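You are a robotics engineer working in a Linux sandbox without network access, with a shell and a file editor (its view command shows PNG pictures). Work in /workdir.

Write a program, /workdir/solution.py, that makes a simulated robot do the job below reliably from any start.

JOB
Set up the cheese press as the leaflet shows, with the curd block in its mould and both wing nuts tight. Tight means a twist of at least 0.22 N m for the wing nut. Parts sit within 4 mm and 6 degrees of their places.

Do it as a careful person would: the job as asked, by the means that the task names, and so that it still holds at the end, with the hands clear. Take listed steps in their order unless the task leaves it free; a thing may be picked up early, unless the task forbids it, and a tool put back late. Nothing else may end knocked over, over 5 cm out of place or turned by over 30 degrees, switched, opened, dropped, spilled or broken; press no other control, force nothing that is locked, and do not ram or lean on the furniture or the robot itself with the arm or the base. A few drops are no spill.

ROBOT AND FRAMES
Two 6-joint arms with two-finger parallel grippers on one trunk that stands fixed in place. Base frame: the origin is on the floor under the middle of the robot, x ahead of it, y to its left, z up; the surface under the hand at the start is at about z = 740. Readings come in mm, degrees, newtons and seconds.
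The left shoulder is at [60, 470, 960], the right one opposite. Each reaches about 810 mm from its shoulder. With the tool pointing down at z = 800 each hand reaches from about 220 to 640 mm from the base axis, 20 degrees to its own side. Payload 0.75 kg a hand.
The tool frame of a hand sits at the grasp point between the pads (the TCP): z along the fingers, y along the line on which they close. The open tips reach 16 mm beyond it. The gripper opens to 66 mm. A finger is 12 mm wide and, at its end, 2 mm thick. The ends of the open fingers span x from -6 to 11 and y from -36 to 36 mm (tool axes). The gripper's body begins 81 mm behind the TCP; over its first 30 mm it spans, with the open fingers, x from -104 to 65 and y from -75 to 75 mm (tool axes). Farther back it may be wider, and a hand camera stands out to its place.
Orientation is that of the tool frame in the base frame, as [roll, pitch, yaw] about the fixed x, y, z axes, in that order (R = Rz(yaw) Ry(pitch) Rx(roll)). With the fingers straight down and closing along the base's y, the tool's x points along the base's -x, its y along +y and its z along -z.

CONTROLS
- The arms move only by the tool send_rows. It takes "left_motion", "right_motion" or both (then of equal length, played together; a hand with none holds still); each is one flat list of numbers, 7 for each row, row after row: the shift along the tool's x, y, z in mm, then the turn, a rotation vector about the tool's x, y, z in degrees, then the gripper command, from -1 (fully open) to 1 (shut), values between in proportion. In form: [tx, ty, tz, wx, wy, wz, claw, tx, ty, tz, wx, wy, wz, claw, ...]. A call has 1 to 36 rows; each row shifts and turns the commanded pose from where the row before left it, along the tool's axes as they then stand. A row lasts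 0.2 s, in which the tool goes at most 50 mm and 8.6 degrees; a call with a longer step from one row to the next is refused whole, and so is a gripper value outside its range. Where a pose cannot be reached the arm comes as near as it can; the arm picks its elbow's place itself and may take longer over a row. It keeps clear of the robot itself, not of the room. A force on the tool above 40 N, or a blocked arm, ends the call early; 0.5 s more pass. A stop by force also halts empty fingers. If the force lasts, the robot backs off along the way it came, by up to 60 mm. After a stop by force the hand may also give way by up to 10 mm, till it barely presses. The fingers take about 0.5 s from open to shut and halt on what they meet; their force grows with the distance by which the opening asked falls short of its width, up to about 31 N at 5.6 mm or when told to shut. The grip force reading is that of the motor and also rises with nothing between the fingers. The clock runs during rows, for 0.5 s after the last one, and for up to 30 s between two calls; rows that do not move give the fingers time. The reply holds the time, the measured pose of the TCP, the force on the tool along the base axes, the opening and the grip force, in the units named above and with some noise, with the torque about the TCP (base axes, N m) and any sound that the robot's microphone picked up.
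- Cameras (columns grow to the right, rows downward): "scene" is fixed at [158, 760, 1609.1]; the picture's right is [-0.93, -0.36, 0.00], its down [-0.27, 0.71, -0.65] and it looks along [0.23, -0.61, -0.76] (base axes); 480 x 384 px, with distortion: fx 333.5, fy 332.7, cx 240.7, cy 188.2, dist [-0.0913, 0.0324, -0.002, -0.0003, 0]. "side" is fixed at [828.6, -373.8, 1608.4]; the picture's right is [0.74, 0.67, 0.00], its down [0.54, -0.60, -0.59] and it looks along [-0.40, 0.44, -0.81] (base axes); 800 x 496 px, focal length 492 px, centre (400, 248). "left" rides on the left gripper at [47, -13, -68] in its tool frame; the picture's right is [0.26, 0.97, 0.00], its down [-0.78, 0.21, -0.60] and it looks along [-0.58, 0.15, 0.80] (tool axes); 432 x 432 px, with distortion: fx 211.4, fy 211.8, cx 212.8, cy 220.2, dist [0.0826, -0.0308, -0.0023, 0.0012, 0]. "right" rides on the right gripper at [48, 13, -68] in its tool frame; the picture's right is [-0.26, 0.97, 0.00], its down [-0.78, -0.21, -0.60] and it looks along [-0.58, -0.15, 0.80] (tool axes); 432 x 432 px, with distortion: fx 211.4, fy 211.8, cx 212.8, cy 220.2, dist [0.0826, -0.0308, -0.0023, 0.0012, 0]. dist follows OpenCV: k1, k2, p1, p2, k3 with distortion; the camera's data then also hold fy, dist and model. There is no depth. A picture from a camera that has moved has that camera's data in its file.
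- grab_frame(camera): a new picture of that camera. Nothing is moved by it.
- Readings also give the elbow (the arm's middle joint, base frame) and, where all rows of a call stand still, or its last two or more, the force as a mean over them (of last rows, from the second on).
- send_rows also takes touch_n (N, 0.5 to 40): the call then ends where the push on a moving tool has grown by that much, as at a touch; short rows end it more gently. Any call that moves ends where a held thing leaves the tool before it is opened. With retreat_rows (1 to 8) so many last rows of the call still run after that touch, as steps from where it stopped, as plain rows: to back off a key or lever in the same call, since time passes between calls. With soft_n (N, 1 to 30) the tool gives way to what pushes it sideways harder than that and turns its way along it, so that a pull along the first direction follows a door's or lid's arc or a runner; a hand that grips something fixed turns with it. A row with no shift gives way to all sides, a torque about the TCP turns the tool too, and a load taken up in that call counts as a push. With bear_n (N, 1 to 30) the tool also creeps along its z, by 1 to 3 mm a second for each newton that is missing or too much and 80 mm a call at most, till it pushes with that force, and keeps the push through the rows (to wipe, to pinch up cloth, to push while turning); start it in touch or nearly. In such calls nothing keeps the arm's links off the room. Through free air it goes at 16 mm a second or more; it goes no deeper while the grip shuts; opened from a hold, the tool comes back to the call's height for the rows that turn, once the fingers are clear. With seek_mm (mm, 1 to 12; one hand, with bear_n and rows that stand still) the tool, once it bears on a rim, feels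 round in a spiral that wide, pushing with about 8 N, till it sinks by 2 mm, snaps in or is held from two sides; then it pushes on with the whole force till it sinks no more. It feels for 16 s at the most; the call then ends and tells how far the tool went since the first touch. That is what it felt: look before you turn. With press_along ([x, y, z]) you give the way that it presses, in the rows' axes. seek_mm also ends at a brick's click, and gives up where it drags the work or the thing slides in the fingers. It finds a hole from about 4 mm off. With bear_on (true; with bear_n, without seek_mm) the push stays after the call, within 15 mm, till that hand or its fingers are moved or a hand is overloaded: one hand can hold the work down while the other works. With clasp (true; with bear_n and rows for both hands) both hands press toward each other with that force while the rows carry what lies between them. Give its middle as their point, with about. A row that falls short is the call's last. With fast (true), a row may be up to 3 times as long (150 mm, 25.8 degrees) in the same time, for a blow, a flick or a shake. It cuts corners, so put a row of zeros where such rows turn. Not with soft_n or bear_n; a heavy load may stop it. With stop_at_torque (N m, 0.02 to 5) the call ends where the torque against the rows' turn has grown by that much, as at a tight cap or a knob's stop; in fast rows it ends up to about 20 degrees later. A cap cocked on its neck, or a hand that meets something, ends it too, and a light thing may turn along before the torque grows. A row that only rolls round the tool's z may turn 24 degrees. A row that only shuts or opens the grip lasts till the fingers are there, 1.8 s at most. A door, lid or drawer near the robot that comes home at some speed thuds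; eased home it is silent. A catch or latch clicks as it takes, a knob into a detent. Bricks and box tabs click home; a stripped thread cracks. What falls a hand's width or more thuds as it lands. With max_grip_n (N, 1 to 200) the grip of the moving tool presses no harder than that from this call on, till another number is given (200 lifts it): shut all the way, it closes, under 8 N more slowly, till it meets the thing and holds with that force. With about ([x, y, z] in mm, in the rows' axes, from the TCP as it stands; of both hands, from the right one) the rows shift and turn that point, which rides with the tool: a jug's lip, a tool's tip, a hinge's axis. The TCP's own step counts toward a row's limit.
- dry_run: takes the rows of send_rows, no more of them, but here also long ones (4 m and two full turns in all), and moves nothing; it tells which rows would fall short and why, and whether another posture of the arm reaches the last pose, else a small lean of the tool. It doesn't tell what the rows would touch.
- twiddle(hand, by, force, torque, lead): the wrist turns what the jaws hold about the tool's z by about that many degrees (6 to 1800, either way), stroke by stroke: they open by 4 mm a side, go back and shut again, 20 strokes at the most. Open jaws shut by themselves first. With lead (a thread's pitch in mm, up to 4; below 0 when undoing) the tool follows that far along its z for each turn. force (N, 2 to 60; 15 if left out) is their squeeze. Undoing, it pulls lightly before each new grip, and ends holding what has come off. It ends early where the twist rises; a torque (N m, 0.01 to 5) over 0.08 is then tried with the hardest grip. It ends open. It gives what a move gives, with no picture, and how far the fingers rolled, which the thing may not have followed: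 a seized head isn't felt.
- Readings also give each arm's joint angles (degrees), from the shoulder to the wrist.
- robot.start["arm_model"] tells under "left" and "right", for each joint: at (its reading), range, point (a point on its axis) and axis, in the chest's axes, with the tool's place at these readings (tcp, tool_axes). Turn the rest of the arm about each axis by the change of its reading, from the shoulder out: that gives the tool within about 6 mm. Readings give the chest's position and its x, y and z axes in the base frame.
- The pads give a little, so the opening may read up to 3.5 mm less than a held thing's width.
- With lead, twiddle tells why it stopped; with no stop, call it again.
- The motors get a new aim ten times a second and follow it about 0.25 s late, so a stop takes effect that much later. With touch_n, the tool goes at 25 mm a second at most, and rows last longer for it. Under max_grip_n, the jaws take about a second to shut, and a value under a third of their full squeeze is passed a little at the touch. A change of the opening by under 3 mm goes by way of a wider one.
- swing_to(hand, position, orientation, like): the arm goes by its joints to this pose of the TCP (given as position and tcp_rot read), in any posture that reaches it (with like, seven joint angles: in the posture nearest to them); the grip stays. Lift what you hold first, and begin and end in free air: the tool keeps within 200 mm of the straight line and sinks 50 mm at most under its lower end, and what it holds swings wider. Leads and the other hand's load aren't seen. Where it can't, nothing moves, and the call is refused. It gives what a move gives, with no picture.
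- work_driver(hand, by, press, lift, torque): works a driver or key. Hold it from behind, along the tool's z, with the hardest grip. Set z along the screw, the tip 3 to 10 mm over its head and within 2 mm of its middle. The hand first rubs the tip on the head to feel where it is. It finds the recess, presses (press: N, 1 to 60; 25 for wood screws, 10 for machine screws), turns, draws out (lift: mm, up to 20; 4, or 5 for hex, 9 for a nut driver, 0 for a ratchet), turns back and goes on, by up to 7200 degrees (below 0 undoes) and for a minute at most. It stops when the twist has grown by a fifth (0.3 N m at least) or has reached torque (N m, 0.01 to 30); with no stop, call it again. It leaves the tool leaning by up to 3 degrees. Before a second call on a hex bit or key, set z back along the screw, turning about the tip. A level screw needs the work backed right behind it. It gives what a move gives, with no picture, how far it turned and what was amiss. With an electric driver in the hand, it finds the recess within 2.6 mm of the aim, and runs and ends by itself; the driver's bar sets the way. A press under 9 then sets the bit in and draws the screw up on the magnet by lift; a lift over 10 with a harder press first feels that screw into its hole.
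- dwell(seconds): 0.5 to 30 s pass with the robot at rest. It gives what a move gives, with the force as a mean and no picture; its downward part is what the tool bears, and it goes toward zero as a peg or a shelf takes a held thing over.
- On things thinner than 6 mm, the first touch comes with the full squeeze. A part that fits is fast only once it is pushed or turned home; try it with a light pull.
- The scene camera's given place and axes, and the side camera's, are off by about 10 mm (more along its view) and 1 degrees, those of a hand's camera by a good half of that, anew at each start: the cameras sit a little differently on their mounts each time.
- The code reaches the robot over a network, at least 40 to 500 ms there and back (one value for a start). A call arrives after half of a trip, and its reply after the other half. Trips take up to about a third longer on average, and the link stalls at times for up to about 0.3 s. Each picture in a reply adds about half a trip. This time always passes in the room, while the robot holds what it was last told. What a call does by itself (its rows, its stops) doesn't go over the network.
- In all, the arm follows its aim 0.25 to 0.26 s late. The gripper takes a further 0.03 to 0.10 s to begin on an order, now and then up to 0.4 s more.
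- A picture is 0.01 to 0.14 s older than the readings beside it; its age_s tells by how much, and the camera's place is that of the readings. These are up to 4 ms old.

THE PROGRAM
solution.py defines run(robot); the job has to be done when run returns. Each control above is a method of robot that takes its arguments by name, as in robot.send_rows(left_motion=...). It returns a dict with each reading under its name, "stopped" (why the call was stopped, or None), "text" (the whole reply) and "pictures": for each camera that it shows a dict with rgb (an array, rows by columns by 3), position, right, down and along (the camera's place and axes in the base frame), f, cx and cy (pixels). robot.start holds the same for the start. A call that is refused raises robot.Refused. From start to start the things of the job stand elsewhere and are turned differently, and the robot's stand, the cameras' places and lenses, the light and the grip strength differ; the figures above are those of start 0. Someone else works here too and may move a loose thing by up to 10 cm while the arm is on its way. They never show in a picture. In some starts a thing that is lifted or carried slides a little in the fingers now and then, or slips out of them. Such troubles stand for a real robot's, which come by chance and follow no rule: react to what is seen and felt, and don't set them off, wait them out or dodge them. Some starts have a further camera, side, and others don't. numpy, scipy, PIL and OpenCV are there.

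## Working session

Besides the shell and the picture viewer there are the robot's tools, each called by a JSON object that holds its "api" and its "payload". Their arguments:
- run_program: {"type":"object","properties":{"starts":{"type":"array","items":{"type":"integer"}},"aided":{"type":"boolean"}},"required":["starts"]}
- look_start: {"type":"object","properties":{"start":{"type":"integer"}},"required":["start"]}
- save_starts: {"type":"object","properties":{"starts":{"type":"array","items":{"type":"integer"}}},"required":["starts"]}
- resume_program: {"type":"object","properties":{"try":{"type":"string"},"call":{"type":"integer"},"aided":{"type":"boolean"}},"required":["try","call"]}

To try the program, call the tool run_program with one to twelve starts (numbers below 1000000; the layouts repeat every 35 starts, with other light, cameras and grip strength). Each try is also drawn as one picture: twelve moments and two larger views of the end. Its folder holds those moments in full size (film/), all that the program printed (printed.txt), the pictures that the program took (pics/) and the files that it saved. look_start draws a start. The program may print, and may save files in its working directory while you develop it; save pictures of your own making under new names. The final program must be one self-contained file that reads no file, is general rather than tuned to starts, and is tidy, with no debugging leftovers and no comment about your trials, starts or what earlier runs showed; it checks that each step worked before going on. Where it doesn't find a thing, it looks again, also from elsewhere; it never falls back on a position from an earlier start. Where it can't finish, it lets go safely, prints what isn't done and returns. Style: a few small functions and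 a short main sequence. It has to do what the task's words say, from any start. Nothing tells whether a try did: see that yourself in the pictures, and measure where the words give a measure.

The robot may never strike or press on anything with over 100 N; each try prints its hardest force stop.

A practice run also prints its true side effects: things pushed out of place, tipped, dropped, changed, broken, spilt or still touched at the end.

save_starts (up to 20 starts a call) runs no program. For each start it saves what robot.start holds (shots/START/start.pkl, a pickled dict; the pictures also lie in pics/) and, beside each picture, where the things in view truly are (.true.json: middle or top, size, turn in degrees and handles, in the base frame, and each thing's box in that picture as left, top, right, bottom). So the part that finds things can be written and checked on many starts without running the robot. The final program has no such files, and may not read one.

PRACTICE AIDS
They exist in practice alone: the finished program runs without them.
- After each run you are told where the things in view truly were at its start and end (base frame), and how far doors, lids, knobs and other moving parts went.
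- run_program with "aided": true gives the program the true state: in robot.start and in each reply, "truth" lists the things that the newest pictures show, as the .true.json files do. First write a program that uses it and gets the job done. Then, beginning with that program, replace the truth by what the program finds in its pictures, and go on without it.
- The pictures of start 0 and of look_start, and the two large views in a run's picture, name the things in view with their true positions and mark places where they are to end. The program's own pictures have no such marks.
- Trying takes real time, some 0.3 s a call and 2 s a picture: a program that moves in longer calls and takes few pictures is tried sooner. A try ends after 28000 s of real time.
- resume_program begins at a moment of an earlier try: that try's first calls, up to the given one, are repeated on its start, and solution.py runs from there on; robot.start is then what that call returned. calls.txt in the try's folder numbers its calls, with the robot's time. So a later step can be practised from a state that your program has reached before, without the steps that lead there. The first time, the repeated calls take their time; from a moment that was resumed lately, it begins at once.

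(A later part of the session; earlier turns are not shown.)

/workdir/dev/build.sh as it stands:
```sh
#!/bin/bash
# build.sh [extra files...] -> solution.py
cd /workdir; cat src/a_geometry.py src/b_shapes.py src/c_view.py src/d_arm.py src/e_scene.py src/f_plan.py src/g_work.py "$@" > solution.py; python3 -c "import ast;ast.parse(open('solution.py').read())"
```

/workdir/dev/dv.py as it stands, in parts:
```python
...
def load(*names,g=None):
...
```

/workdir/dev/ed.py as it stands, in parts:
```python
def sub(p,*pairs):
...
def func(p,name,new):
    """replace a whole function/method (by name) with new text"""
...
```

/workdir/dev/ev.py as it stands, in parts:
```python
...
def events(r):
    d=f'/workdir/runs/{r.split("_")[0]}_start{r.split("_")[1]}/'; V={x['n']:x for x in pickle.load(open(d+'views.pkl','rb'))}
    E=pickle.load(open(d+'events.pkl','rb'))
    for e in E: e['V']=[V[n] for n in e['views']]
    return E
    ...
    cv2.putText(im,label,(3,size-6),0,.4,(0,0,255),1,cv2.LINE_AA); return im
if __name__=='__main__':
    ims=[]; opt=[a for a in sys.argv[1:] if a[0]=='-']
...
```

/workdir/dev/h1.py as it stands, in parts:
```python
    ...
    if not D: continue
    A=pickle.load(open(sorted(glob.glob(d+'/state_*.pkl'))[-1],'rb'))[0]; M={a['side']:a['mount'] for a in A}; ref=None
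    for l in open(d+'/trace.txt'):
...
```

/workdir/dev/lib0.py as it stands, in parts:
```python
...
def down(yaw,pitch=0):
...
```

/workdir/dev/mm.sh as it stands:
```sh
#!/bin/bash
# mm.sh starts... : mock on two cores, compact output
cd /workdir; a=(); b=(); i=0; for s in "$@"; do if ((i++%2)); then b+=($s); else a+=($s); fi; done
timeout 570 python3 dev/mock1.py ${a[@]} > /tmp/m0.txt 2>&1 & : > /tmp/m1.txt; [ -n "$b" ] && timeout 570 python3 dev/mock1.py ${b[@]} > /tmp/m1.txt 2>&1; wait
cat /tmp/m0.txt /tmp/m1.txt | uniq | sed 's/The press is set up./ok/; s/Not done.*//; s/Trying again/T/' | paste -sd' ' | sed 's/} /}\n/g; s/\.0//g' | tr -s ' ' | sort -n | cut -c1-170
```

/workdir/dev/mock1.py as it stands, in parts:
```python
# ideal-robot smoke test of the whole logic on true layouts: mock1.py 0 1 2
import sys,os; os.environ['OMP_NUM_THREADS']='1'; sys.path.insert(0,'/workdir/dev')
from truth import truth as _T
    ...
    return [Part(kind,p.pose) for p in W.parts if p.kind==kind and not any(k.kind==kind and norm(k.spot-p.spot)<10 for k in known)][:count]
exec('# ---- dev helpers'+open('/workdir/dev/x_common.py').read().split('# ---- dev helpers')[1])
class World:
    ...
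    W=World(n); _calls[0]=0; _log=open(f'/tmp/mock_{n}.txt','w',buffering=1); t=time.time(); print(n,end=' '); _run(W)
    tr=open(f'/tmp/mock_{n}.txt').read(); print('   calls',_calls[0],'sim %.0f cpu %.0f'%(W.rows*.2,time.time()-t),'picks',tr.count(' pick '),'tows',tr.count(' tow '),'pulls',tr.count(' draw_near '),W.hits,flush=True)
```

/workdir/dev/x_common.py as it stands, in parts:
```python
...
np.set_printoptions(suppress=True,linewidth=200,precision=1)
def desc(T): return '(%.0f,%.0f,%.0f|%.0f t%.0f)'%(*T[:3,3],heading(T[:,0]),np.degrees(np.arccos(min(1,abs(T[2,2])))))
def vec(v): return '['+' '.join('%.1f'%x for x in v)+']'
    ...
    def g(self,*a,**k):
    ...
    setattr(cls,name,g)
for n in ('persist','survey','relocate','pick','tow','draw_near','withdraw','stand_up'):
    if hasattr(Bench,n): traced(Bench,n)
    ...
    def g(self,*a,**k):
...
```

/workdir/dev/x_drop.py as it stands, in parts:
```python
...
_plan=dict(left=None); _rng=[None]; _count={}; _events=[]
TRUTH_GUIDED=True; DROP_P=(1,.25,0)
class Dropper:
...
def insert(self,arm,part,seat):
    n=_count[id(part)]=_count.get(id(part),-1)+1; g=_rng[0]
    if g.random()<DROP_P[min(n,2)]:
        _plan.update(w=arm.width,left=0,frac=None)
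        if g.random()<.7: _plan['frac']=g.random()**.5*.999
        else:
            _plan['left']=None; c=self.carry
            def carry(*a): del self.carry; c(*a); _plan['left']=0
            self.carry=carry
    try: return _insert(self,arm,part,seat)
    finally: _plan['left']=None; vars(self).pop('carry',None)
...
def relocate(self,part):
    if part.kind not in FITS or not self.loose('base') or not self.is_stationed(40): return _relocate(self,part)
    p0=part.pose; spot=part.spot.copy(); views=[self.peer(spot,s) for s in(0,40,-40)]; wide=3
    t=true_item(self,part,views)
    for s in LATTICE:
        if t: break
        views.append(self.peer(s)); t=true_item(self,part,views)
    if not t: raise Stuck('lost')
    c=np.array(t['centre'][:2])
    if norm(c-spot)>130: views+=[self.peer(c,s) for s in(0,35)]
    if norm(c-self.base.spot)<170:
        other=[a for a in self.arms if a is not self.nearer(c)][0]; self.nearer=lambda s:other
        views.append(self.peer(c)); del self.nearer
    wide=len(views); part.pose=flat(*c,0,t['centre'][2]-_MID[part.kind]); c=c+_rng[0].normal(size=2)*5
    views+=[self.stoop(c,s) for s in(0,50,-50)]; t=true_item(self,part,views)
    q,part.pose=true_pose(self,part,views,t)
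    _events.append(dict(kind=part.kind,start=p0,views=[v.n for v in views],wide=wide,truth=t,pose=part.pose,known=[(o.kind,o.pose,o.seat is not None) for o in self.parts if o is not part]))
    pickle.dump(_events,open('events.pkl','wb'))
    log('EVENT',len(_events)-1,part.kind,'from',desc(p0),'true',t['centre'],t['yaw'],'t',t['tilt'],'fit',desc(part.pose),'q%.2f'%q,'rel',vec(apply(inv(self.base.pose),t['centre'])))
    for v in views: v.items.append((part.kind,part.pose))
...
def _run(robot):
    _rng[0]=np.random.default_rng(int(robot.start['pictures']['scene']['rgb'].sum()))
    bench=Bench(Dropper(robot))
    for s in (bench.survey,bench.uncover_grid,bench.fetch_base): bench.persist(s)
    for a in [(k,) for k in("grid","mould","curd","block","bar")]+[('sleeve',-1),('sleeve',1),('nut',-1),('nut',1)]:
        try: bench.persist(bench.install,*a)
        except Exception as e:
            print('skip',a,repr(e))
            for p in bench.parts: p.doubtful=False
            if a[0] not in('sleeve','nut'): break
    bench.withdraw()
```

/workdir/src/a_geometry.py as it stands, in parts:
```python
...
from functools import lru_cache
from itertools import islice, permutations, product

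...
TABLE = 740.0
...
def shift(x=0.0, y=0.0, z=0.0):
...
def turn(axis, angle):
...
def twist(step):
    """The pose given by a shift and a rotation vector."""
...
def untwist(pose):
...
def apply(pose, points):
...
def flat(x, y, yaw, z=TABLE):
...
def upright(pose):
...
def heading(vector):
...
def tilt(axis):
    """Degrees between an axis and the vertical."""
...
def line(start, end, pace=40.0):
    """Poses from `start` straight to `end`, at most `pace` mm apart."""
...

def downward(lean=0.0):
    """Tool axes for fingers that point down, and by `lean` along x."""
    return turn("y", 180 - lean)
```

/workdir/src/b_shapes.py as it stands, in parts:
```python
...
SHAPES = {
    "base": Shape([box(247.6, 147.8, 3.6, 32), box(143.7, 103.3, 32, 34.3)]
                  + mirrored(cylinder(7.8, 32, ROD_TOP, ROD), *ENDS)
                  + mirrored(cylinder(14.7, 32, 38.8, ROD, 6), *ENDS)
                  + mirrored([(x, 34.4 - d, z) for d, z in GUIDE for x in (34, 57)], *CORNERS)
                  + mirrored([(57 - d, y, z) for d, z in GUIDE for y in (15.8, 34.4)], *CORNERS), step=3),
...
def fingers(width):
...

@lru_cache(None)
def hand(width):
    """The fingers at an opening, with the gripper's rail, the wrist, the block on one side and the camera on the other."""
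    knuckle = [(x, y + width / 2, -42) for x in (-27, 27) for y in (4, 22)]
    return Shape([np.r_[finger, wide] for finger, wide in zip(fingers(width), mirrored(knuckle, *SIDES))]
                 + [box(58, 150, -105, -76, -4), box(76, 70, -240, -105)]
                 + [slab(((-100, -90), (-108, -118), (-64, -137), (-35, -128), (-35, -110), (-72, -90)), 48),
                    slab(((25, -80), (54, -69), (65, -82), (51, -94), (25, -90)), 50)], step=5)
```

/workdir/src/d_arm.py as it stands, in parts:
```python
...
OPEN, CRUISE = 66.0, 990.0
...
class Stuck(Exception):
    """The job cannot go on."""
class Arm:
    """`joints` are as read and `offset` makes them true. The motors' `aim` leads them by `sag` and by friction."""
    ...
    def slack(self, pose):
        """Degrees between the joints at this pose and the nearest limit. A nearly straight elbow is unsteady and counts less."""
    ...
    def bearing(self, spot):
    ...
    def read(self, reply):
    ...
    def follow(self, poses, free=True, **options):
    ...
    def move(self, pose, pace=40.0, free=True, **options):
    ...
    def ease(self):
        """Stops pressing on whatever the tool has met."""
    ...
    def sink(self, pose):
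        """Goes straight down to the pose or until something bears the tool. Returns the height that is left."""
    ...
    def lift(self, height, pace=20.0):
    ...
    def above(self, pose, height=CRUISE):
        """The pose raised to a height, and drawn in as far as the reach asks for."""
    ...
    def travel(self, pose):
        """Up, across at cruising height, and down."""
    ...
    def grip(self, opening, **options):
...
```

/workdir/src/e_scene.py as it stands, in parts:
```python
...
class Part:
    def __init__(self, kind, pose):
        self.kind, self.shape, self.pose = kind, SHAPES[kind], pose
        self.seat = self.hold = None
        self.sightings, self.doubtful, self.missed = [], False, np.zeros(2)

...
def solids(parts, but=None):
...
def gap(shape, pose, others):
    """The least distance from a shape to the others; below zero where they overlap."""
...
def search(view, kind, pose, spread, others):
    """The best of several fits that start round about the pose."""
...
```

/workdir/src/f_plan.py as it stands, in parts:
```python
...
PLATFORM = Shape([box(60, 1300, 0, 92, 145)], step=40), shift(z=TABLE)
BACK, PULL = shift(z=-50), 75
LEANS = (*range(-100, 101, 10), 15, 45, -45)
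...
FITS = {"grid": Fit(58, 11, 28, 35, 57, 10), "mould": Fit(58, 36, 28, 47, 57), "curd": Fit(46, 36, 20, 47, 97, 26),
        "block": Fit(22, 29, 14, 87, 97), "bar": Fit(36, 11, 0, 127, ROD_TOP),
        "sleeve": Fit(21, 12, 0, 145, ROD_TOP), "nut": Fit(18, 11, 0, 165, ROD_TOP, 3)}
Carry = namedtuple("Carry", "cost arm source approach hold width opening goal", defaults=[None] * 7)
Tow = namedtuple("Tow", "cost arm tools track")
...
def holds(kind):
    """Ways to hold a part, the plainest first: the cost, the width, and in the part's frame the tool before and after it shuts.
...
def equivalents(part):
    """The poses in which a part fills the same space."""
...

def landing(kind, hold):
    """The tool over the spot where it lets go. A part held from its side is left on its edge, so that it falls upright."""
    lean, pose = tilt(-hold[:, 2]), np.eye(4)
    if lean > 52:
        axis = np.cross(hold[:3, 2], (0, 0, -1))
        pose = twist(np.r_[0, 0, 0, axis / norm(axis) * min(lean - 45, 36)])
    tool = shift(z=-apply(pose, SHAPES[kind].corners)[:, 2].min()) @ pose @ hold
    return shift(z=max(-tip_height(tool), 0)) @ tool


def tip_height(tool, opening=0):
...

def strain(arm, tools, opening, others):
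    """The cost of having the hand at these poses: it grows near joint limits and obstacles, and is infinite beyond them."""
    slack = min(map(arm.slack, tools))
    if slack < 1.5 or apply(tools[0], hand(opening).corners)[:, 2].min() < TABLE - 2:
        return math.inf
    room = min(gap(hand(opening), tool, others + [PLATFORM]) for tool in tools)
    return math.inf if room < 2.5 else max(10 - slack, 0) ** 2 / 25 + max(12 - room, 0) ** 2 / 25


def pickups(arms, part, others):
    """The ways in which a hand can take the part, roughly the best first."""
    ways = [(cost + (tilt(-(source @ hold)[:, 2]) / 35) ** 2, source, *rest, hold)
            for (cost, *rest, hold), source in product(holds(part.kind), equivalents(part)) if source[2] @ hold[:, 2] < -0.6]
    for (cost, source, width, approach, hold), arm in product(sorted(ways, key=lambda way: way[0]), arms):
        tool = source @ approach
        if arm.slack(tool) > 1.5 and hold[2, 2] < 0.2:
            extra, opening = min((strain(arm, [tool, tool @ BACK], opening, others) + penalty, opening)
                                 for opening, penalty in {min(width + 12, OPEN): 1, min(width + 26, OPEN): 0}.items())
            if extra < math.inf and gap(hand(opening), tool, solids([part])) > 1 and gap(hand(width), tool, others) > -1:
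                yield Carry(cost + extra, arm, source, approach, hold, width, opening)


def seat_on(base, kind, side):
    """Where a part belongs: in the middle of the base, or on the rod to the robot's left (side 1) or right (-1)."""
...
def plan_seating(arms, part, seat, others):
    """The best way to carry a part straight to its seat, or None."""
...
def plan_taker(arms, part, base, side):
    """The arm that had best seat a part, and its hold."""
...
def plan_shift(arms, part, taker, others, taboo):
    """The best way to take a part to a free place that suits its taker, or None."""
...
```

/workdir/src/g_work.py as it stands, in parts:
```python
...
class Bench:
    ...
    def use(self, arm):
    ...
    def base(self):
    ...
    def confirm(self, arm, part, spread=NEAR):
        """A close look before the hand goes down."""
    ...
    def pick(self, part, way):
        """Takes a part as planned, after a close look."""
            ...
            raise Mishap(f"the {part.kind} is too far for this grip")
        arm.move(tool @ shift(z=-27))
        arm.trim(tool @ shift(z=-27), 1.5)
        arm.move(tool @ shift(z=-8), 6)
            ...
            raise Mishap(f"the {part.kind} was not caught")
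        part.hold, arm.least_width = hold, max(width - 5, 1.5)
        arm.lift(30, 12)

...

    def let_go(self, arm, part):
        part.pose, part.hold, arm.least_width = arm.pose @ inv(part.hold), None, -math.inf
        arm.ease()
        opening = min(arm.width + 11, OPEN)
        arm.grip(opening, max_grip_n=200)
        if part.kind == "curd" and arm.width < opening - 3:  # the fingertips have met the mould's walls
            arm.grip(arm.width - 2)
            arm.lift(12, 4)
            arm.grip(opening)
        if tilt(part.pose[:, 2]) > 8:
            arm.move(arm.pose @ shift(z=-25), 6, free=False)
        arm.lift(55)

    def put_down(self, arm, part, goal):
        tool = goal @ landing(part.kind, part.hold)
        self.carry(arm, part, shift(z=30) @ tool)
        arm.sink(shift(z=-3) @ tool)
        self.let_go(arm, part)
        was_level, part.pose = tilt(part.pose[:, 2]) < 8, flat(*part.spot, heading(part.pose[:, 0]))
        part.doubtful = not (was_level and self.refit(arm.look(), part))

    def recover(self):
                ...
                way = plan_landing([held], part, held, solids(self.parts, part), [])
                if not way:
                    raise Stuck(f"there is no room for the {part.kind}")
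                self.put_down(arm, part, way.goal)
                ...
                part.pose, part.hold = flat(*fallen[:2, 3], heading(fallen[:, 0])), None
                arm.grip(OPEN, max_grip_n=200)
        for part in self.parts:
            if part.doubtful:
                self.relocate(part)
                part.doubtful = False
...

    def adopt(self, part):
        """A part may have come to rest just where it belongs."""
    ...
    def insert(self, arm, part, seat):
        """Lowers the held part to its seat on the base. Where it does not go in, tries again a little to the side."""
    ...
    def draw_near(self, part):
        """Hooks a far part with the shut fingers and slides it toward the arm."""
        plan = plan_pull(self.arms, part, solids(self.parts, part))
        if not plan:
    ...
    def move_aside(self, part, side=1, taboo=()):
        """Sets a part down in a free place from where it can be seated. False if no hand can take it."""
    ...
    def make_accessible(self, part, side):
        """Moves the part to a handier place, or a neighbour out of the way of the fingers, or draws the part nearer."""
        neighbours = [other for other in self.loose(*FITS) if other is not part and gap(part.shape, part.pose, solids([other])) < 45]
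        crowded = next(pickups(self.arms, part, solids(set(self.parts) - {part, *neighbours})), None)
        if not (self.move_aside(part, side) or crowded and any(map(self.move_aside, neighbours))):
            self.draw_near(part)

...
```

View /workdir/view/a.png

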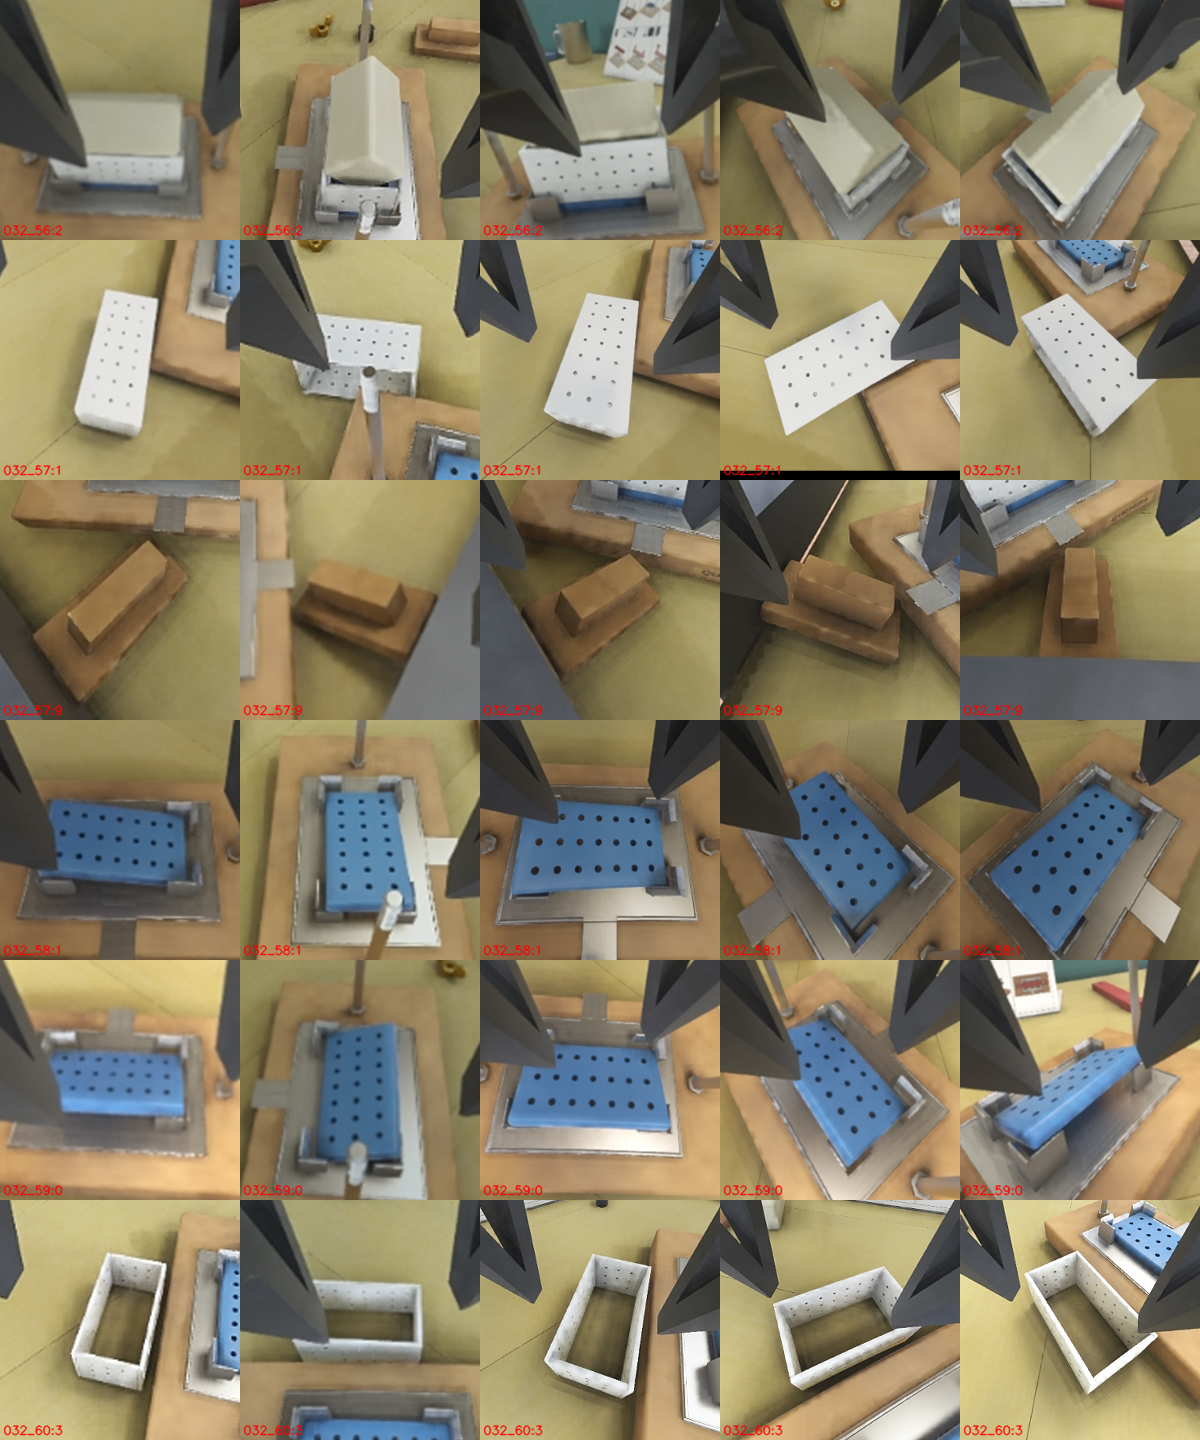

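```bash
cd /workdir; awk '$1>=326 && $1<=360' runs/032_start57/trace.txt | cut -c1-150; echo; awk '$1>=655' runs/032_start57/trace.txt | grep "EVENT\|!!\| pick \|draw_near\|CHECK" | cut -c1-170; echo; awk '$1>=286 && $1<=303' runs/032_start60/trace.txt | cut -c1-150; echo NATURAL; for f in runs/02[1-9]*/trace.txt runs/032_start58/trace.txt; do grep -B2 -m3 "left the fingers" $f | cut -c1-110 | sed "s|^|$(echo $f | cut -d/ -f2 | sed 's/_start/_/') |" | head -12; done | grep -v "^.* --$" | head -50
```

```text
 326   EVENT 1 mould from (368,85,740|-70 t0) true [343.0, 120.0, 769.0] -49.0 t 90 fit (363,135,769|-49 t90) q1.37 rel [132.9 -101.4 28.3]
 326   pick mould(363,135,769|-49 t90) L90 c3.5 ->(390,170,740|-42 t0)
 328    see mould [-0.8 0.2 -0.1 -0.1 -0.1 -0.2] q1.00 sh0.97 
 331    sunk [-0.6 2.0 0.6] F [-0.3 0.4 1.6]
 334   put_down
 343    sunk [3.5 -1.5 2.9] F [-3.7 4.2 12.3]
 359   EVENT 2 mould from (393,168,740|-42 t0) true [405.0, 174.0, 769.0] -42.0 t 90 fit (423,191,768|-42 t90) q1.30 rel [139.5 -183.4 28.9]
 359   pick mould(423,191,768|-42 t90) L90 c3.3 ->(420,200,740|-37 t0)

 655   EVENT 9 block from (347,-61,740|119 t0) true [225.0, -100.0, 775.0] 0.0 t 21 fit (219,-99,757|0 t20) q0.89 rel [24.8 124.1 34.3]
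 657   pick block(219,-99,757|0 t20) R10 c0.6 ->(340,-46,827|126 t0)
 699    !! Mishap the block has shifted in the fingers 
 715   pick block(335,-303,740|30 t2) R0 c0.5 ->(340,-46,827|127 t0)
 746   CHECK block [-0.7 -1.5 0.9 -1.2 -0.2 0.1] q0.80 sh0.80 true[-0.6 -0.8 87.0] y0 t0 err[-0.2 -0.2 0.9]
 748   pick bar(626,-122,740|11 t0) R30 c1.9 ->(340,-46,867|126 t0)
 758    !! Mishap the part has left the fingers 
 777   EVENT 10 bar from (338,-42,740|127 t0) true [462.0, -31.0, 749.0] 125.0 t 180 fit (463,-31,756|125 t2) q1.30 rel [-59.8 -108.3 9.5]
 777   draw_near bar(463,-31,756|125 t2)
 804   EVENT 11 bar from (436,1,757|125 t0) true [416.0, 25.0, 749.0] 126.0 t 180 fit (417,25,757|127 t7) q1.32 rel [12.5 -104.1 9.7]
 804   draw_near bar(417,25,757|127 t7)
 804    !! Stuck the bar is out of reach 

 290   EVENT 4 mould from (415,30,741|-53 t0) true [413.0, 34.0, 765.0] -50.0 t 0 fit (412,29,740|-51 t0) q1.16 rel [18.7 -112.0 22.4]
 290   draw_near mould(412,29,740|-51 t0)
 292    see mould [-0.9 -0.3 1.2 0.3 -0.5 -0.1] q0.70 sh0.56 
 299    sunk [0.3 2.9 0.6] F [-1.4 2.8 1.7]
NATURAL
021_32  452    held [0.4 -0.1 -0.1 -0.2 -0.3 0.2] w 13.1 q0.52
021_32  452    see base [0.4 0.2 -0.1 -0.2 -0.1 -0.0] q0.53 sh0.49
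021_32  455    !! Mishap the part has left the fingers 
021_4   34    sunk [-0.1 1.4 -1.8] F [0.0 1.2 1.3]
021_4   36    STOP left stopped in row 3 (left hand): the held thing left the tool; the commanded pose is now the me
021_4   36    !! Mishap the part has left the fingers 
022_9  150  TRIAL (0, 0) spiral
022_9  151  STOP right stopped in row 6 (right hand): the held thing left the tool; the commanded pose is now the me
022_9  151  mishap the part has left the fingers
023_1  264   insert
023_1  265    STOP left stopped in row 12 (left hand): the held thing left the tool; the commanded pose is now the m
023_1  265    !! Mishap the part has left the fingers 
025_5  346   insert
025_5  347    STOP right stopped in row 9 (right hand): the held thing left the tool; the commanded pose is now the 
025_5  347    !! Mishap the part has left the fingers 
025_5  477   insert
025_5  478    STOP right stopped in row 8 (right hand): the held thing left the tool; the commanded pose is now the 
025_5  478    !! Mishap the part has left the fingers 
029_39  145   insert
029_39  146    STOP left stopped in row 25 (left hand): the held thing left the tool; the commanded pose is now the m
029_39  146    !! Mishap the part has left the fingers 
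029_42   39   put_down
029_42   40    STOP left stopped in row 3 (left hand): the held thing left the tool; the commanded pose is now the me
029_42   40    !! Mishap the part has left the fingers 
029_42   85   put_down
029_42   86    STOP right stopped in row 10 (right hand): the held thing left the tool; the commanded pose is now the
029_42   86    !! Mishap the part has left the fingers 
029_42  418   insert
029_42  419    STOP right stopped in row 29 (right hand): the held thing left the tool; the commanded pose is now the
029_42  419    !! Mishap the part has left the fingers 
032_58   39   put_down
032_58   40    STOP right stopped in row 3 (right hand): the held thing left the tool; the commanded pose is now the 
032_58   40    !! Mishap the part has left the fingers 
032_58  178    sunk [0.3 -0.5 0.8] F [-0.9 0.3 1.7]
032_58  180    STOP left stopped in row 3 (left hand): the held thing left the tool; the commanded pose is now the me
032_58  180    !! Mishap the part has left the fingers 
032_58  211    see base [0.3 -0.1 -0.1 -0.0 -0.0 -0.0] q0.60 sh0.20 true[-6.8 -6.0 94.0] y-1 t2 err[-0.4 -0.3 -1.5]
032_58  213    STOP left injected slip
032_58  213    !! Mishap the part has left the fingers 
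```

```bash
cd /workdir; python3 - <<'E'
import glob,re,collections
W=collections.defaultdict(list)
for f in glob.glob('runs/0[23][2-9]*/trace.txt'):
    for l in open(f):
        if m:=re.search(r'pick (\w+)\(',l): k=m[1]
        if m:=re.search(r'held .* w ([\d.-]+)',l): W[k].append(float(m[1]))
import numpy as np
for k,v in W.items(): print(k,np.percentile(v,[0,10,50,90,100]))
E
ls runs/032_start57 | head -20; sed -n 1,3p runs/032_start57/calls.txt; sed -n 334,346p runs/032_start57/calls.txt | cut -c1-200; grep -h "grip_width" runs/0*/printed.txt | head -3; grep -h -m2 " w[0-9]\.[0-9]\| w-" runs/*/trace.txt | head
```

```text
grid [56.7 56.9 57.1 57.4 57.4]
mould [56.7 56.8 57.  57.2 57.3]
curd [45.5  45.6  45.85 46.2  47.8 ]
nut [15.7 16.6 16.8 17.1 17.3]
block [20.8 20.9 21.1 21.3 21.3]
bar [34.9 35.  35.3 35.4 35.7]
sleeve [19.1  19.34 19.7  20.8  20.9 ]
calls.txt
events.pkl
film
film.png
pics
printed.txt
solution.py
state_0.pkl
state_241.pkl
state_295.pkl
state_30.pkl
state_515.pkl
state_624.pkl
state_746.pkl
trace.txt
views.pkl
1 2.0 s send_rows
2 2.9 s swing_to
3 6.7 s send_rows
334 520.8 s send_rows
335 524.3 s send_rows
336 525.5 s send_rows
337 526.8 s send_rows
338 528.1 s send_rows
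339 529.3 s send_rows
340 530.6 s send_rows
341 531.8 s send_rows
342 533.0 s send_rows
343 534.3 s send_rows
344 535.2 s send_rows
345 536.3 s send_rows
346 537.9 s send_rows
left_grip_width: 65.8
right_grip_width: 65.9
chest axes: [[1.0, 0.0, 0.0], [0.0, 1.0, 0.0], [0.0, 0.0, 1.0]] [] ['stopped', 'text', 't', 'left_position', 'left_tcp_rot', 'left_wrist_force', 'left_wrist_torque', 'left_grip_width', 'left_grasp_force', 'left_joint angles', 'left_elbow', 'right_position', 'right_tcp_rot', 'right_wrist_force', 'right_wrist_torque', 'right_grip_width', 'right_grasp_force', 'right_joint angles', 'right_elbow', "right joints allow a turn about the tool's z of", 'chest position', 'chest axes', 'truth', 'pictures']
```

```bash
cd /workdir; cat > dev/pl.py <<'E'
# offline planner harness on drop events
import sys; sys.path.insert(0,'/workdir/dev')
from ev import *
import ev
load('a_geometry','b_shapes','c_view','d_arm','e_scene','f_plan','g_work',g=globals())
def desc(T): return '(%.0f,%.0f,%.0f|%.0f t%.0f)'%(*T[:3,3],heading(T[:,0]),tilt(T[:,2]))
def bench(r,e):
    d=f'/workdir/runs/{r.split("_")[0]}_start{r.split("_")[1]}/'
    f=max((f for f in glob.glob(d+'state_*.pkl') if int(f.split('_')[-1][:-4])<e['views'][0]),key=lambda f:int(f.split('_')[-1][:-4]))
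    A,P,i=pickle.load(open(f,'rb')); b=Bench.__new__(Bench); b.arms=[]
    for x in A: a=Arm.__new__(Arm); vars(a).update(x); b.arms.append(a)
    b.parts=[Part(k,p) for k,p,s in e['known']]
    for p,(k,_,s) in zip(b.parts,e['known']):
        if s: p.seat=inv(b.base.pose)@p.pose
    part=Part(e['kind'],e['pose']); b.parts.append(part); return b,part
def all_events(*runs):
    for f in sorted(sum((glob.glob(f'/workdir/runs/{r}*/events.pkl') for r in runs),[])):
        r=f.split('/')[-2].replace('_start','_')
        for i,e in enumerate(events(r)): yield r,i,e
E
python3 - <<'E'
exec(open('/workdir/dev/pl.py').read().replace("if __name__","if 0 and __name__"))
for r,k in (('032_58',1),('032_59',0)):
    b,p=bench(r,events(r)[k]); others=solids(b.parts,p); print(untwist(inv(b.base.pose)@p.pose))
    out=[]
    for (c,w,ap,h),s,a in product(holds(p.kind),equivalents(p),b.arms):
        t=s@ap
        if t[2,2]<-.6 and a.slack(t)>1.5:
            out.append((round(min(gap(hand(66),t,others),gap(hand(66),t@BACK,others)),1),round(gap(hand(66),t,others),1),round(gap(hand(w),t,others),1),round(tilt(-h[:,2])),h[0,3].round(),a.side))
    print(sorted(out)[-6:])
E
```

```text
[  -6.27    0.3    44.88  -19.92    0.42 -178.01]
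[(np.float64(-0.7), np.float64(-0.7), np.float64(-0.7), 0, np.float64(24.0), 'right'), (np.float64(-0.5), np.float64(-0.5), np.float64(-0.5), 30, np.float64(20.0), 'left'), (np.float64(-0.5), np.float64(-0.5), np.float64(-0.5), 30, np.float64(20.0), 'right'), (np.float64(0.7), np.float64(1.4), np.float64(1.4), 0, np.float64(3.0), 'right'), (np.float64(0.8), np.float64(0.8), np.float64(0.8), 20, np.float64(-7.0), 'left'), (np.float64(0.8), np.float64(0.8), np.float64(0.8), 20, np.float64(-7.0), 'right')]
[ 0.33  5.43 44.05 22.71  0.64  0.73]
[(np.float64(0.4), np.float64(0.4), np.float64(2.0), 0, np.float64(-4.0), 'right'), (np.float64(0.5), np.float64(0.5), np.float64(-0.1), 0, np.float64(24.0), 'right'), (np.float64(0.5), np.float64(0.5), np.float64(1.0), 0, np.float64(-18.0), 'right'), (np.float64(0.5), np.float64(0.5), np.float64(2.0), 0, np.float64(-11.0), 'right'), (np.float64(0.5), np.float64(0.5), np.float64(2.0), 0, np.float64(17.0), 'left'), (np.float64(0.5), np.float64(0.5), np.float64(2.0), 0, np.float64(17.0), 'right')]
```

```bash
cd /workdir; python3 - <<'E'
import sys; sys.path.insert(0,'dev')
from ed import *
sub('a_geometry','''def downward(''','''def righting(tool, angle):
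    """The turn by an angle that brings the fingers nearer to pointing down."""
    axis = np.cross(tool[:3, 2], (0, 0, -1))
    return twist(np.r_[0, 0, 0, axis * angle / (norm(axis) + 1e-9)])


def downward(''','import islice, permutations, product','import islice, permutations, product, takewhile')
sub('e_scene','self.sightings, self.doubtful, self.missed = [], False, np.zeros(2)','self.sightings, self.failed, self.doubtful, self.missed = [], [], False, np.zeros(2)')
sub('f_plan','BACK, PULL = shift(z=-50), 75','BACK, PUSH = shift(z=-50), 75',
'''Carry = namedtuple(''','''# Further grips, for parts that lie awkwardly: the cost, the width, where the pads are, and their turn about x and about z.
AWKWARD = {"grid": [(5, 59, (0, 0, 6), 12, 0), (7, 59, (0, 2, 1.5), 24, 0)],
           "mould": [(5, 3.3, (0, 27.35, 42), 0, 0), (5, 3.4, (50.35, 0, 42), 0, 90), (5, 3.4, (50.35, 0, 42), 0, -90)],
           "curd": [(7, 60, (0, -1, 21.5), 40, 0), (3, 40, (0, -20, 20), 90, 0)],
           "block": [(5, 48, (0, 0, 9), 0, 0), (3, 12.6, (0, -21, 6.3), 90, 0)],
           "bar": [(x * x / 500, 36.1, (x, 0, 11), 0, 0) for x in (30, -30, 55, -55, 80, -80)] + [(3, 18, (0, -15, 9), 90, 0)],
           "sleeve": [],
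           "nut": [(4, 18, (0, 0, 11), 0, 25), (6, 46, (0, 0, 18), 0, 90), (6, 46, (0, 0, 14), 0, 90), (7, 4, (-18, 0, 17), 0, 0)]}
Carry = namedtuple(''')
func('f_plan','holds','''
@lru_cache(None)
def holds(kind):
    """Ways to hold a part, the plainest first: the cost, the width, and in the part's frame the tool before and after it shuts.

    Meeting a part askew lends the arm more reach; the pads straighten a tall part, or a nut's wing."""
    fit, ways = FITS[kind], []
    plain = shift(z=fit.height)
    grips = [(0, fit.width, plain, plain), (3, fit.width + 0.1, *[shift(z=3) @ plain] * 2)]
    grips += [(5, fit.width, plain @ turn("x", angle), plain) for angle in (10, -10) if fit.height > 20]
    for (cost, width, (x, y, z), roll, yaw), side in product(AWKWARD[kind], (1, -1) if kind != "bar" else (1,)):
        place = shift(x, y * side, z) @ turn("x", roll * side) @ turn("z", yaw * side)
        grips += [(cost, width, place @ turn("z", angle), place) for angle in ((0, 30 * side) if width == 4 else (0,))]
    for (cost, width, before, after), lean in product(grips, LEANS):
        for offset in {*np.linspace(-fit.offset, fit.offset, 9 if width == fit.width else 5)}:
            tool = shift(offset) @ downward(lean) @ shift(-3, 0, -8)
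            ways.append((cost + (lean / 35) ** 2 + (offset / 25) ** 2, width, before @ tool, after @ tool))
    return sorted(ways, key=lambda way: way[0])
''')
func('f_plan','landing','''
def landing(kind, hold):
    """The tool over the spot where it lets go. A part held from its side is left on its edge, so that it falls upright."""
    pose = righting(hold, max(tilt(-hold[:, 2]) - 50, 0.45 * abs(90 - tilt(hold[:, 1]))))
    tool = shift(z=-apply(pose, SHAPES[kind].corners)[:, 2].min()) @ pose @ hold
    return shift(z=max(-tip_height(tool), 0)) @ tool
''')
func('f_plan','strain','''
def strain(arm, tools, opening, others):
    """The cost of having the hand at these poses: it grows near joint limits and obstacles, and is infinite beyond them."""
    slack, room = min(map(arm.slack, tools)), math.inf
    if slack < 1.5 or apply(tools[0], hand(opening).corners)[:, 2].min() < TABLE - 2:
        return math.inf
    for tool in tools:
        if (room := min(room, gap(hand(opening), tool, others + [PLATFORM]))) < 1:
            return math.inf
    return max(10 - slack, 0) ** 2 / 25 + max(12 - room, 0) ** 2 / 25 + 4 * max(3 - room, 0)
''')
func('f_plan','pickups','''
def pickups(arms, part, others):
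    """The ways in which a hand can take the part, roughly the best first. Grips that have failed on it come later."""
    ways = [(cost + (tilt(-(source @ hold)[:, 2]) / 35) ** 2 + 4 * part.failed.count(width), source, width, approach, hold)
            for (cost, width, approach, hold), source in product(holds(part.kind), equivalents(part)) if source[2] @ hold[:, 2] < -0.6]
    for (cost, source, width, approach, hold), arm in product(sorted(ways, key=lambda way: way[0]), arms):
        tool = source @ approach
        if arm.slack(tool) > 1.5 and gap(hand(width), tool, others) > -1:
            extra, opening = min((strain(arm, [tool, tool @ BACK], opening, others) + penalty, opening)
                                 for opening, penalty in {min(width + 12, OPEN): 1, min(width + 26, OPEN): 0}.items())
            if extra < math.inf and gap(hand(opening), tool, solids([part])) > 1:
                yield Carry(cost + extra, arm, source, approach, hold, width, opening)
''')
func('f_plan','plan_pull','''
def plan_push(arms, part, others):
    """The arm, and the poses between which its shut fingertips slide a part to a handier place, from behind it or else from on top."""
    points, pushes = apply(part.pose, part.shape.points), []
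    for arm, swing in product(arms, range(0, 360, 30)):
        back = turn("z", arm.bearing(part.spot) + swing)
        slid = [shift(*-k * PUSH * back[:3, 0]) @ part.pose for k in (0.3, 1)]
        price = abs(norm(slid[1][:2, 3] - arm.shoulder[:2]) - 400) / 20 + np.random.random() * len(part.failed)
        price += sum(min(max(15 - gap(part.shape, pose, others + [PLATFORM]), 0), 40) for pose in slid) / 6
        x, y, z = apply(inv(back), points).T
        for aside, beyond, lean in product((0, 0.2, -0.2, 0.4, -0.4), (22, 10, -8), range(-20, 51, 10)):
            line_y = (y.min() + y.max()) / 2 + aside * np.ptp(y)
            spot = apply(back, (x[abs(y - line_y) < 4].max() + beyond, line_y, max(z.min(), TABLE) + 3))
            start, end = [flat(*(spot - k * PUSH * back[:3, 0])[:2], arm.bearing(spot), spot[2])
                          @ downward(lean - 12 * k * (lean > 20)) @ shift(-9, 0, -15) for k in (0, 1)]
            if beyond > 0 or part.kind != "mould":
                pushes.append((price + 6 * abs(aside) + abs(lean) / 15 + 3 * (beyond < 0) - beyond / 15, arm, start, end))
    best = math.inf, None, None, None
    for cost, arm, start, end in sorted(pushes, key=lambda push: push[0]):
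        if cost < best[0]:
            cost += strain(arm, [start, shift(z=60) @ start, end], 0, others)
            best = min(best, (cost, arm, start, end), key=lambda push: push[0])
    return best[1:]
''')
func('g_work','draw_near','''
    def push(self, part):
        """Slides a part that no grip can take with the shut fingers."""
        arm, start, end = plan_push(self.arms, part, solids(self.parts, part))
        if not arm:
            raise Stuck(f"the {part.kind} is out of reach")
        self.use(arm).opening = OPEN
        arm.travel(arm.above(start, start[2, 3] + 100))
        self.confirm(arm, part)
        arm.grip(0)
        arm.move(shift(z=45) @ start)
        level = shift(z=max(arm.sink(start) - 4, 0))
        arm.follow(line(level @ start, level @ end, 8), free=False)
        part.pose, part.failed = shift(*(end - start)[:2, 3] * 0.6) @ part.pose, [0] * (part.failed.count(0) + 1)
        arm.ease()
''')
func('g_work','let_go','''
    def let_go(self, arm, part):
        part.pose, part.hold, arm.least_width = arm.pose @ inv(part.hold), None, -math.inf
        arm.ease()
        opening = min(arm.width + 11, OPEN)
        arm.grip(opening, max_grip_n=200)
        if part.kind == "curd" and arm.width < opening - 3:  # the fingertips have met the mould's walls
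            arm.grip(arm.width - 2)
            arm.lift(12, 4)
            arm.grip(opening)
        if abs(arm.pose[2, 1]) > 0.55:  # the part rests on the lower finger and has to slide off
            arm.grip(OPEN)
            tip = shift(*apply(arm.pose, (4, -33 * np.sign(arm.pose[2, 1]), 14.5)))
            swing = [tip @ righting(arm.pose, angle) @ inv(tip) @ arm.pose for angle in np.linspace(0, tilt(-arm.pose[:, 2]), 12)]
            arm.follow(takewhile(lambda tool: arm.slack(tool) > 0, swing), free=False)
        arm.lift(55)
''')
sub('g_work','self.draw_near(','self.push(','or draws the part nearer','or pushes the part',
'''        if not (self.move_aside(part, side) or crowded and any(map(self.move_aside, neighbours))):''',
'''        if np.count_nonzero(part.failed) > 2 or not (self.move_aside(part, side) or crowded and any(map(self.move_aside, neighbours))):''',
'''        if not way:
            return self.make_accessible(part, side)''','''        if not way or np.count_nonzero(part.failed) > 1:
            return self.make_accessible(part, side)''',
'''        arm.move(tool @ shift(z=-27))
''','''        part.failed.append(way.width)
        arm.move(tool @ shift(z=-27))
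''',
'part.hold, arm.least_width = hold, max(width - 5, 1.5)','part.hold, part.failed, arm.least_width = hold, [], max(width - 5, 1.5)',
'''                arm.grip(OPEN, max_grip_n=200)
        for part in self.parts:
            if part.doubtful:
''','''        if arm.opening < OPEN and any(part.doubtful for part in self.parts):
            arm.lift(50)
            arm.grip(OPEN, max_grip_n=200)
        for part in self.parts:
            if part.doubtful:
''',
"was_level, part.pose = tilt(part.pose[:, 2]) < 8,","was_level, part.pose = tilt(part.pose[:, 2]) < 12,")
sub('/workdir/dev/x_common.py',"'draw_near'","'push'")
sub('/workdir/dev/mock1.py',"' draw_near '","' push '")
E
cat > dev/p2.py <<'E'
exec(open('/workdir/dev/pl.py').read())
last=None
for r,i,e in all_events(*sys.argv[1:]):
    key=(r,e['kind'],e['truth']['tilt']//15,tuple(np.round(np.array(e['truth']['centre'])/25)))
    if key==last: continue
    last=key; b,p=bench(r,e); others=solids(b.parts,p); t=time.time()
    if p.kind!='nut': b.adopt(p)
    if p.seat is not None: print(r,i,p.kind,'seated'); continue
    w=plan_seating(b.arms,p,seat_on(b.base.pose,p.kind,1),others); how='seat'
    if not w: how='shift'; w=plan_shift(b.arms,p,plan_taker(b.arms,p,b.base.pose,1),others,[])
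    t1=time.time(); a,s,en=plan_push(b.arms,p,others)
    print(r,i,p.kind,desc(p.pose),how,w and 'c%.1f w%.1f lam%.0f lean%.0f %s'%(w.cost,w.width,tilt(-w.hold[:,2]),tilt(-(w.source@w.hold)[:,2]),w.arm.side[0]),'| push',a and (a.side[0],(en-s)[:2,3].round()),'%.0f+%.0fs'%(t1-t,time.time()-t1),flush=True)
E
OMP_NUM_THREADS=1 python3 dev/p2.py 032
```

```text
032_56 0 grid seated
032_56 1 mould (436,80,740|145 t0) seat c0.3 w58.0 lam10 lean10 l | push ('l', array([-18.,  73.])) 0+0s
032_56 2 curd (327,-63,827|129 t46) shift c17.4 w60.0 lam40 lean6 r | push ('r', array([ -4., -75.])) 3+1s
032_57 0 grid (586,278,740|-118 t0) seat c1.8 w58.0 lam20 lean20 l | push ('l', array([-70.,  26.])) 1+0s
032_57 1 mould (363,135,769|-49 t90) shift c9.2 w3.4 lam40 lean50 l | push ('l', array([-50.,  56.])) 5+0s
032_57 2 mould (423,191,768|-42 t90) shift c8.9 w3.4 lam40 lean50 l | push ('l', array([-74.,  10.])) 5+0s
032_57 3 mould (414,181,769|145 t90) shift c9.0 w3.4 lam40 lean50 l | push ('l', array([-74.,  12.])) 5+0s
032_57 5 mould (413,152,769|143 t90) shift c9.1 w3.4 lam40 lean50 l | push ('l', array([-56.,  50.])) 5+0s
032_57 6 mould (422,165,740|-37 t0) seat c0.3 w58.0 lam10 lean10 l | push ('l', array([-57.,  48.])) 0+0s
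032_57 7 curd (489,543,746|-41 t20) seat c3.0 w46.0 lam0 lean20 l | push ('l', array([-26., -70.])) 1+0s
032_57 8 curd (394,-7,772|129 t6) seat c10.4 w46.0 lam10 lean11 l | push ('l', array([-43.,  61.])) 2+1s
032_57 9 block (219,-99,757|0 t20) seat c0.6 w22.0 lam10 lean10 r | push ('r', array([  9., -74.])) 0+2s
032_57 10 bar (463,-31,756|125 t178) shift c16.7 w36.1 lam20 lean20 r | push ('r', array([-22.,  72.])) 1+0s
032_57 11 bar (417,25,757|127 t173) shift None | push ('l', array([-45.,  56.])) 1+1s
032_58 0 grid (423,440,740|40 t0) seat c1.8 w58.0 lam20 lean20 l | push ('l', array([43., 62.])) 1+0s
032_58 1 grid (330,-42,786|133 t13) shift c12.7 w58.1 lam0 lean13 r | push ('r', array([-66., -35.])) 6+1s
032_59 0 grid (333,-54,785|129 t23) shift c11.2 w58.1 lam10 lean25 r | push ('r', array([-41., -63.])) 4+2s
032_60 0 grid seated
032_60 1 mould (380,105,772|67 t88) shift c9.3 w3.4 lam40 lean52 l | push ('l', array([-15.,  74.])) 3+0s
032_60 2 mould (398,143,740|-44 t0) seat c0.3 w58.0 lam10 lean10 l | push ('l', array([-54.,  52.])) 1+0s
032_60 3 mould (416,29,740|-53 t0) seat c14.0 w58.0 lam0 lean0 l | push ('l', array([-47.,  58.])) 0+0s
032_60 5 mould (394,200,771|89 t38) shift c0.8 w58.0 lam20 lean18 l | push ('l', array([-70., -27.])) 0+0s
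032_60 6 mould (359,317,772|-77 t38) shift c1.2 w58.0 lam20 lean18 l | push ('l', array([  4., -75.])) 0+0s
032_60 7 mould (292,431,798|111 t36) shift c1.3 w58.0 lam20 lean17 l | push ('l', array([ 74., -12.])) 0+0s
032_60 8 mould (262,536,767|74 t90) shift c10.2 w3.4 lam45 lean45 l | push ('l', array([71., 23.])) 1+0s
```

```bash
cd /workdir; python3 - <<'E'
import sys; sys.path.insert(0,'dev')
from ed import *
sub('g_work','if not way or np.count_nonzero(part.failed) > 1:','if not way or part.failed and way.cost > 8:')
sub('/workdir/dev/x_drop.py',"if g.random()<DROP_P[min(n,2)]:","if g.random()<DROP_P[min(n,2)]*(.5 if part.kind in('grid','mould') else 1):",
"if g.random()<.7: _plan['frac']=g.random()**.5*.999","if g.random()<.8: _plan['frac']=g.random()**.5*.999",
"DROP_P=(1,.25,0)","DROP_P=(1,.15,0)",
"    p0=part.pose; spot","    part.events=getattr(part,'events',0)+1\n    if part.events>7: raise Stuck('too many')\n    p0=part.pose; spot",
"            if a[0] not in('sleeve','nut'): break\n","")
E
dev/build.sh; dev/mm.sh 7 10 18 19 | cut -c1-150; dev/build.sh dev/x_common.py dev/x_drop.py
```

```text
7 ok calls 630 sim 836 cpu 29 picks 14 tows 2 pulls 1 {'curd hits grid': 37}
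10 ok calls 550 sim 721 cpu 19 picks 11 tows 2 pulls 0 {}
18 ok calls 571 sim 747 cpu 16 picks 10 tows 2 pulls 2 {}
19 ok calls 666 sim 888 cpu 16 picks 14 tows 2 pulls 3 {}
```

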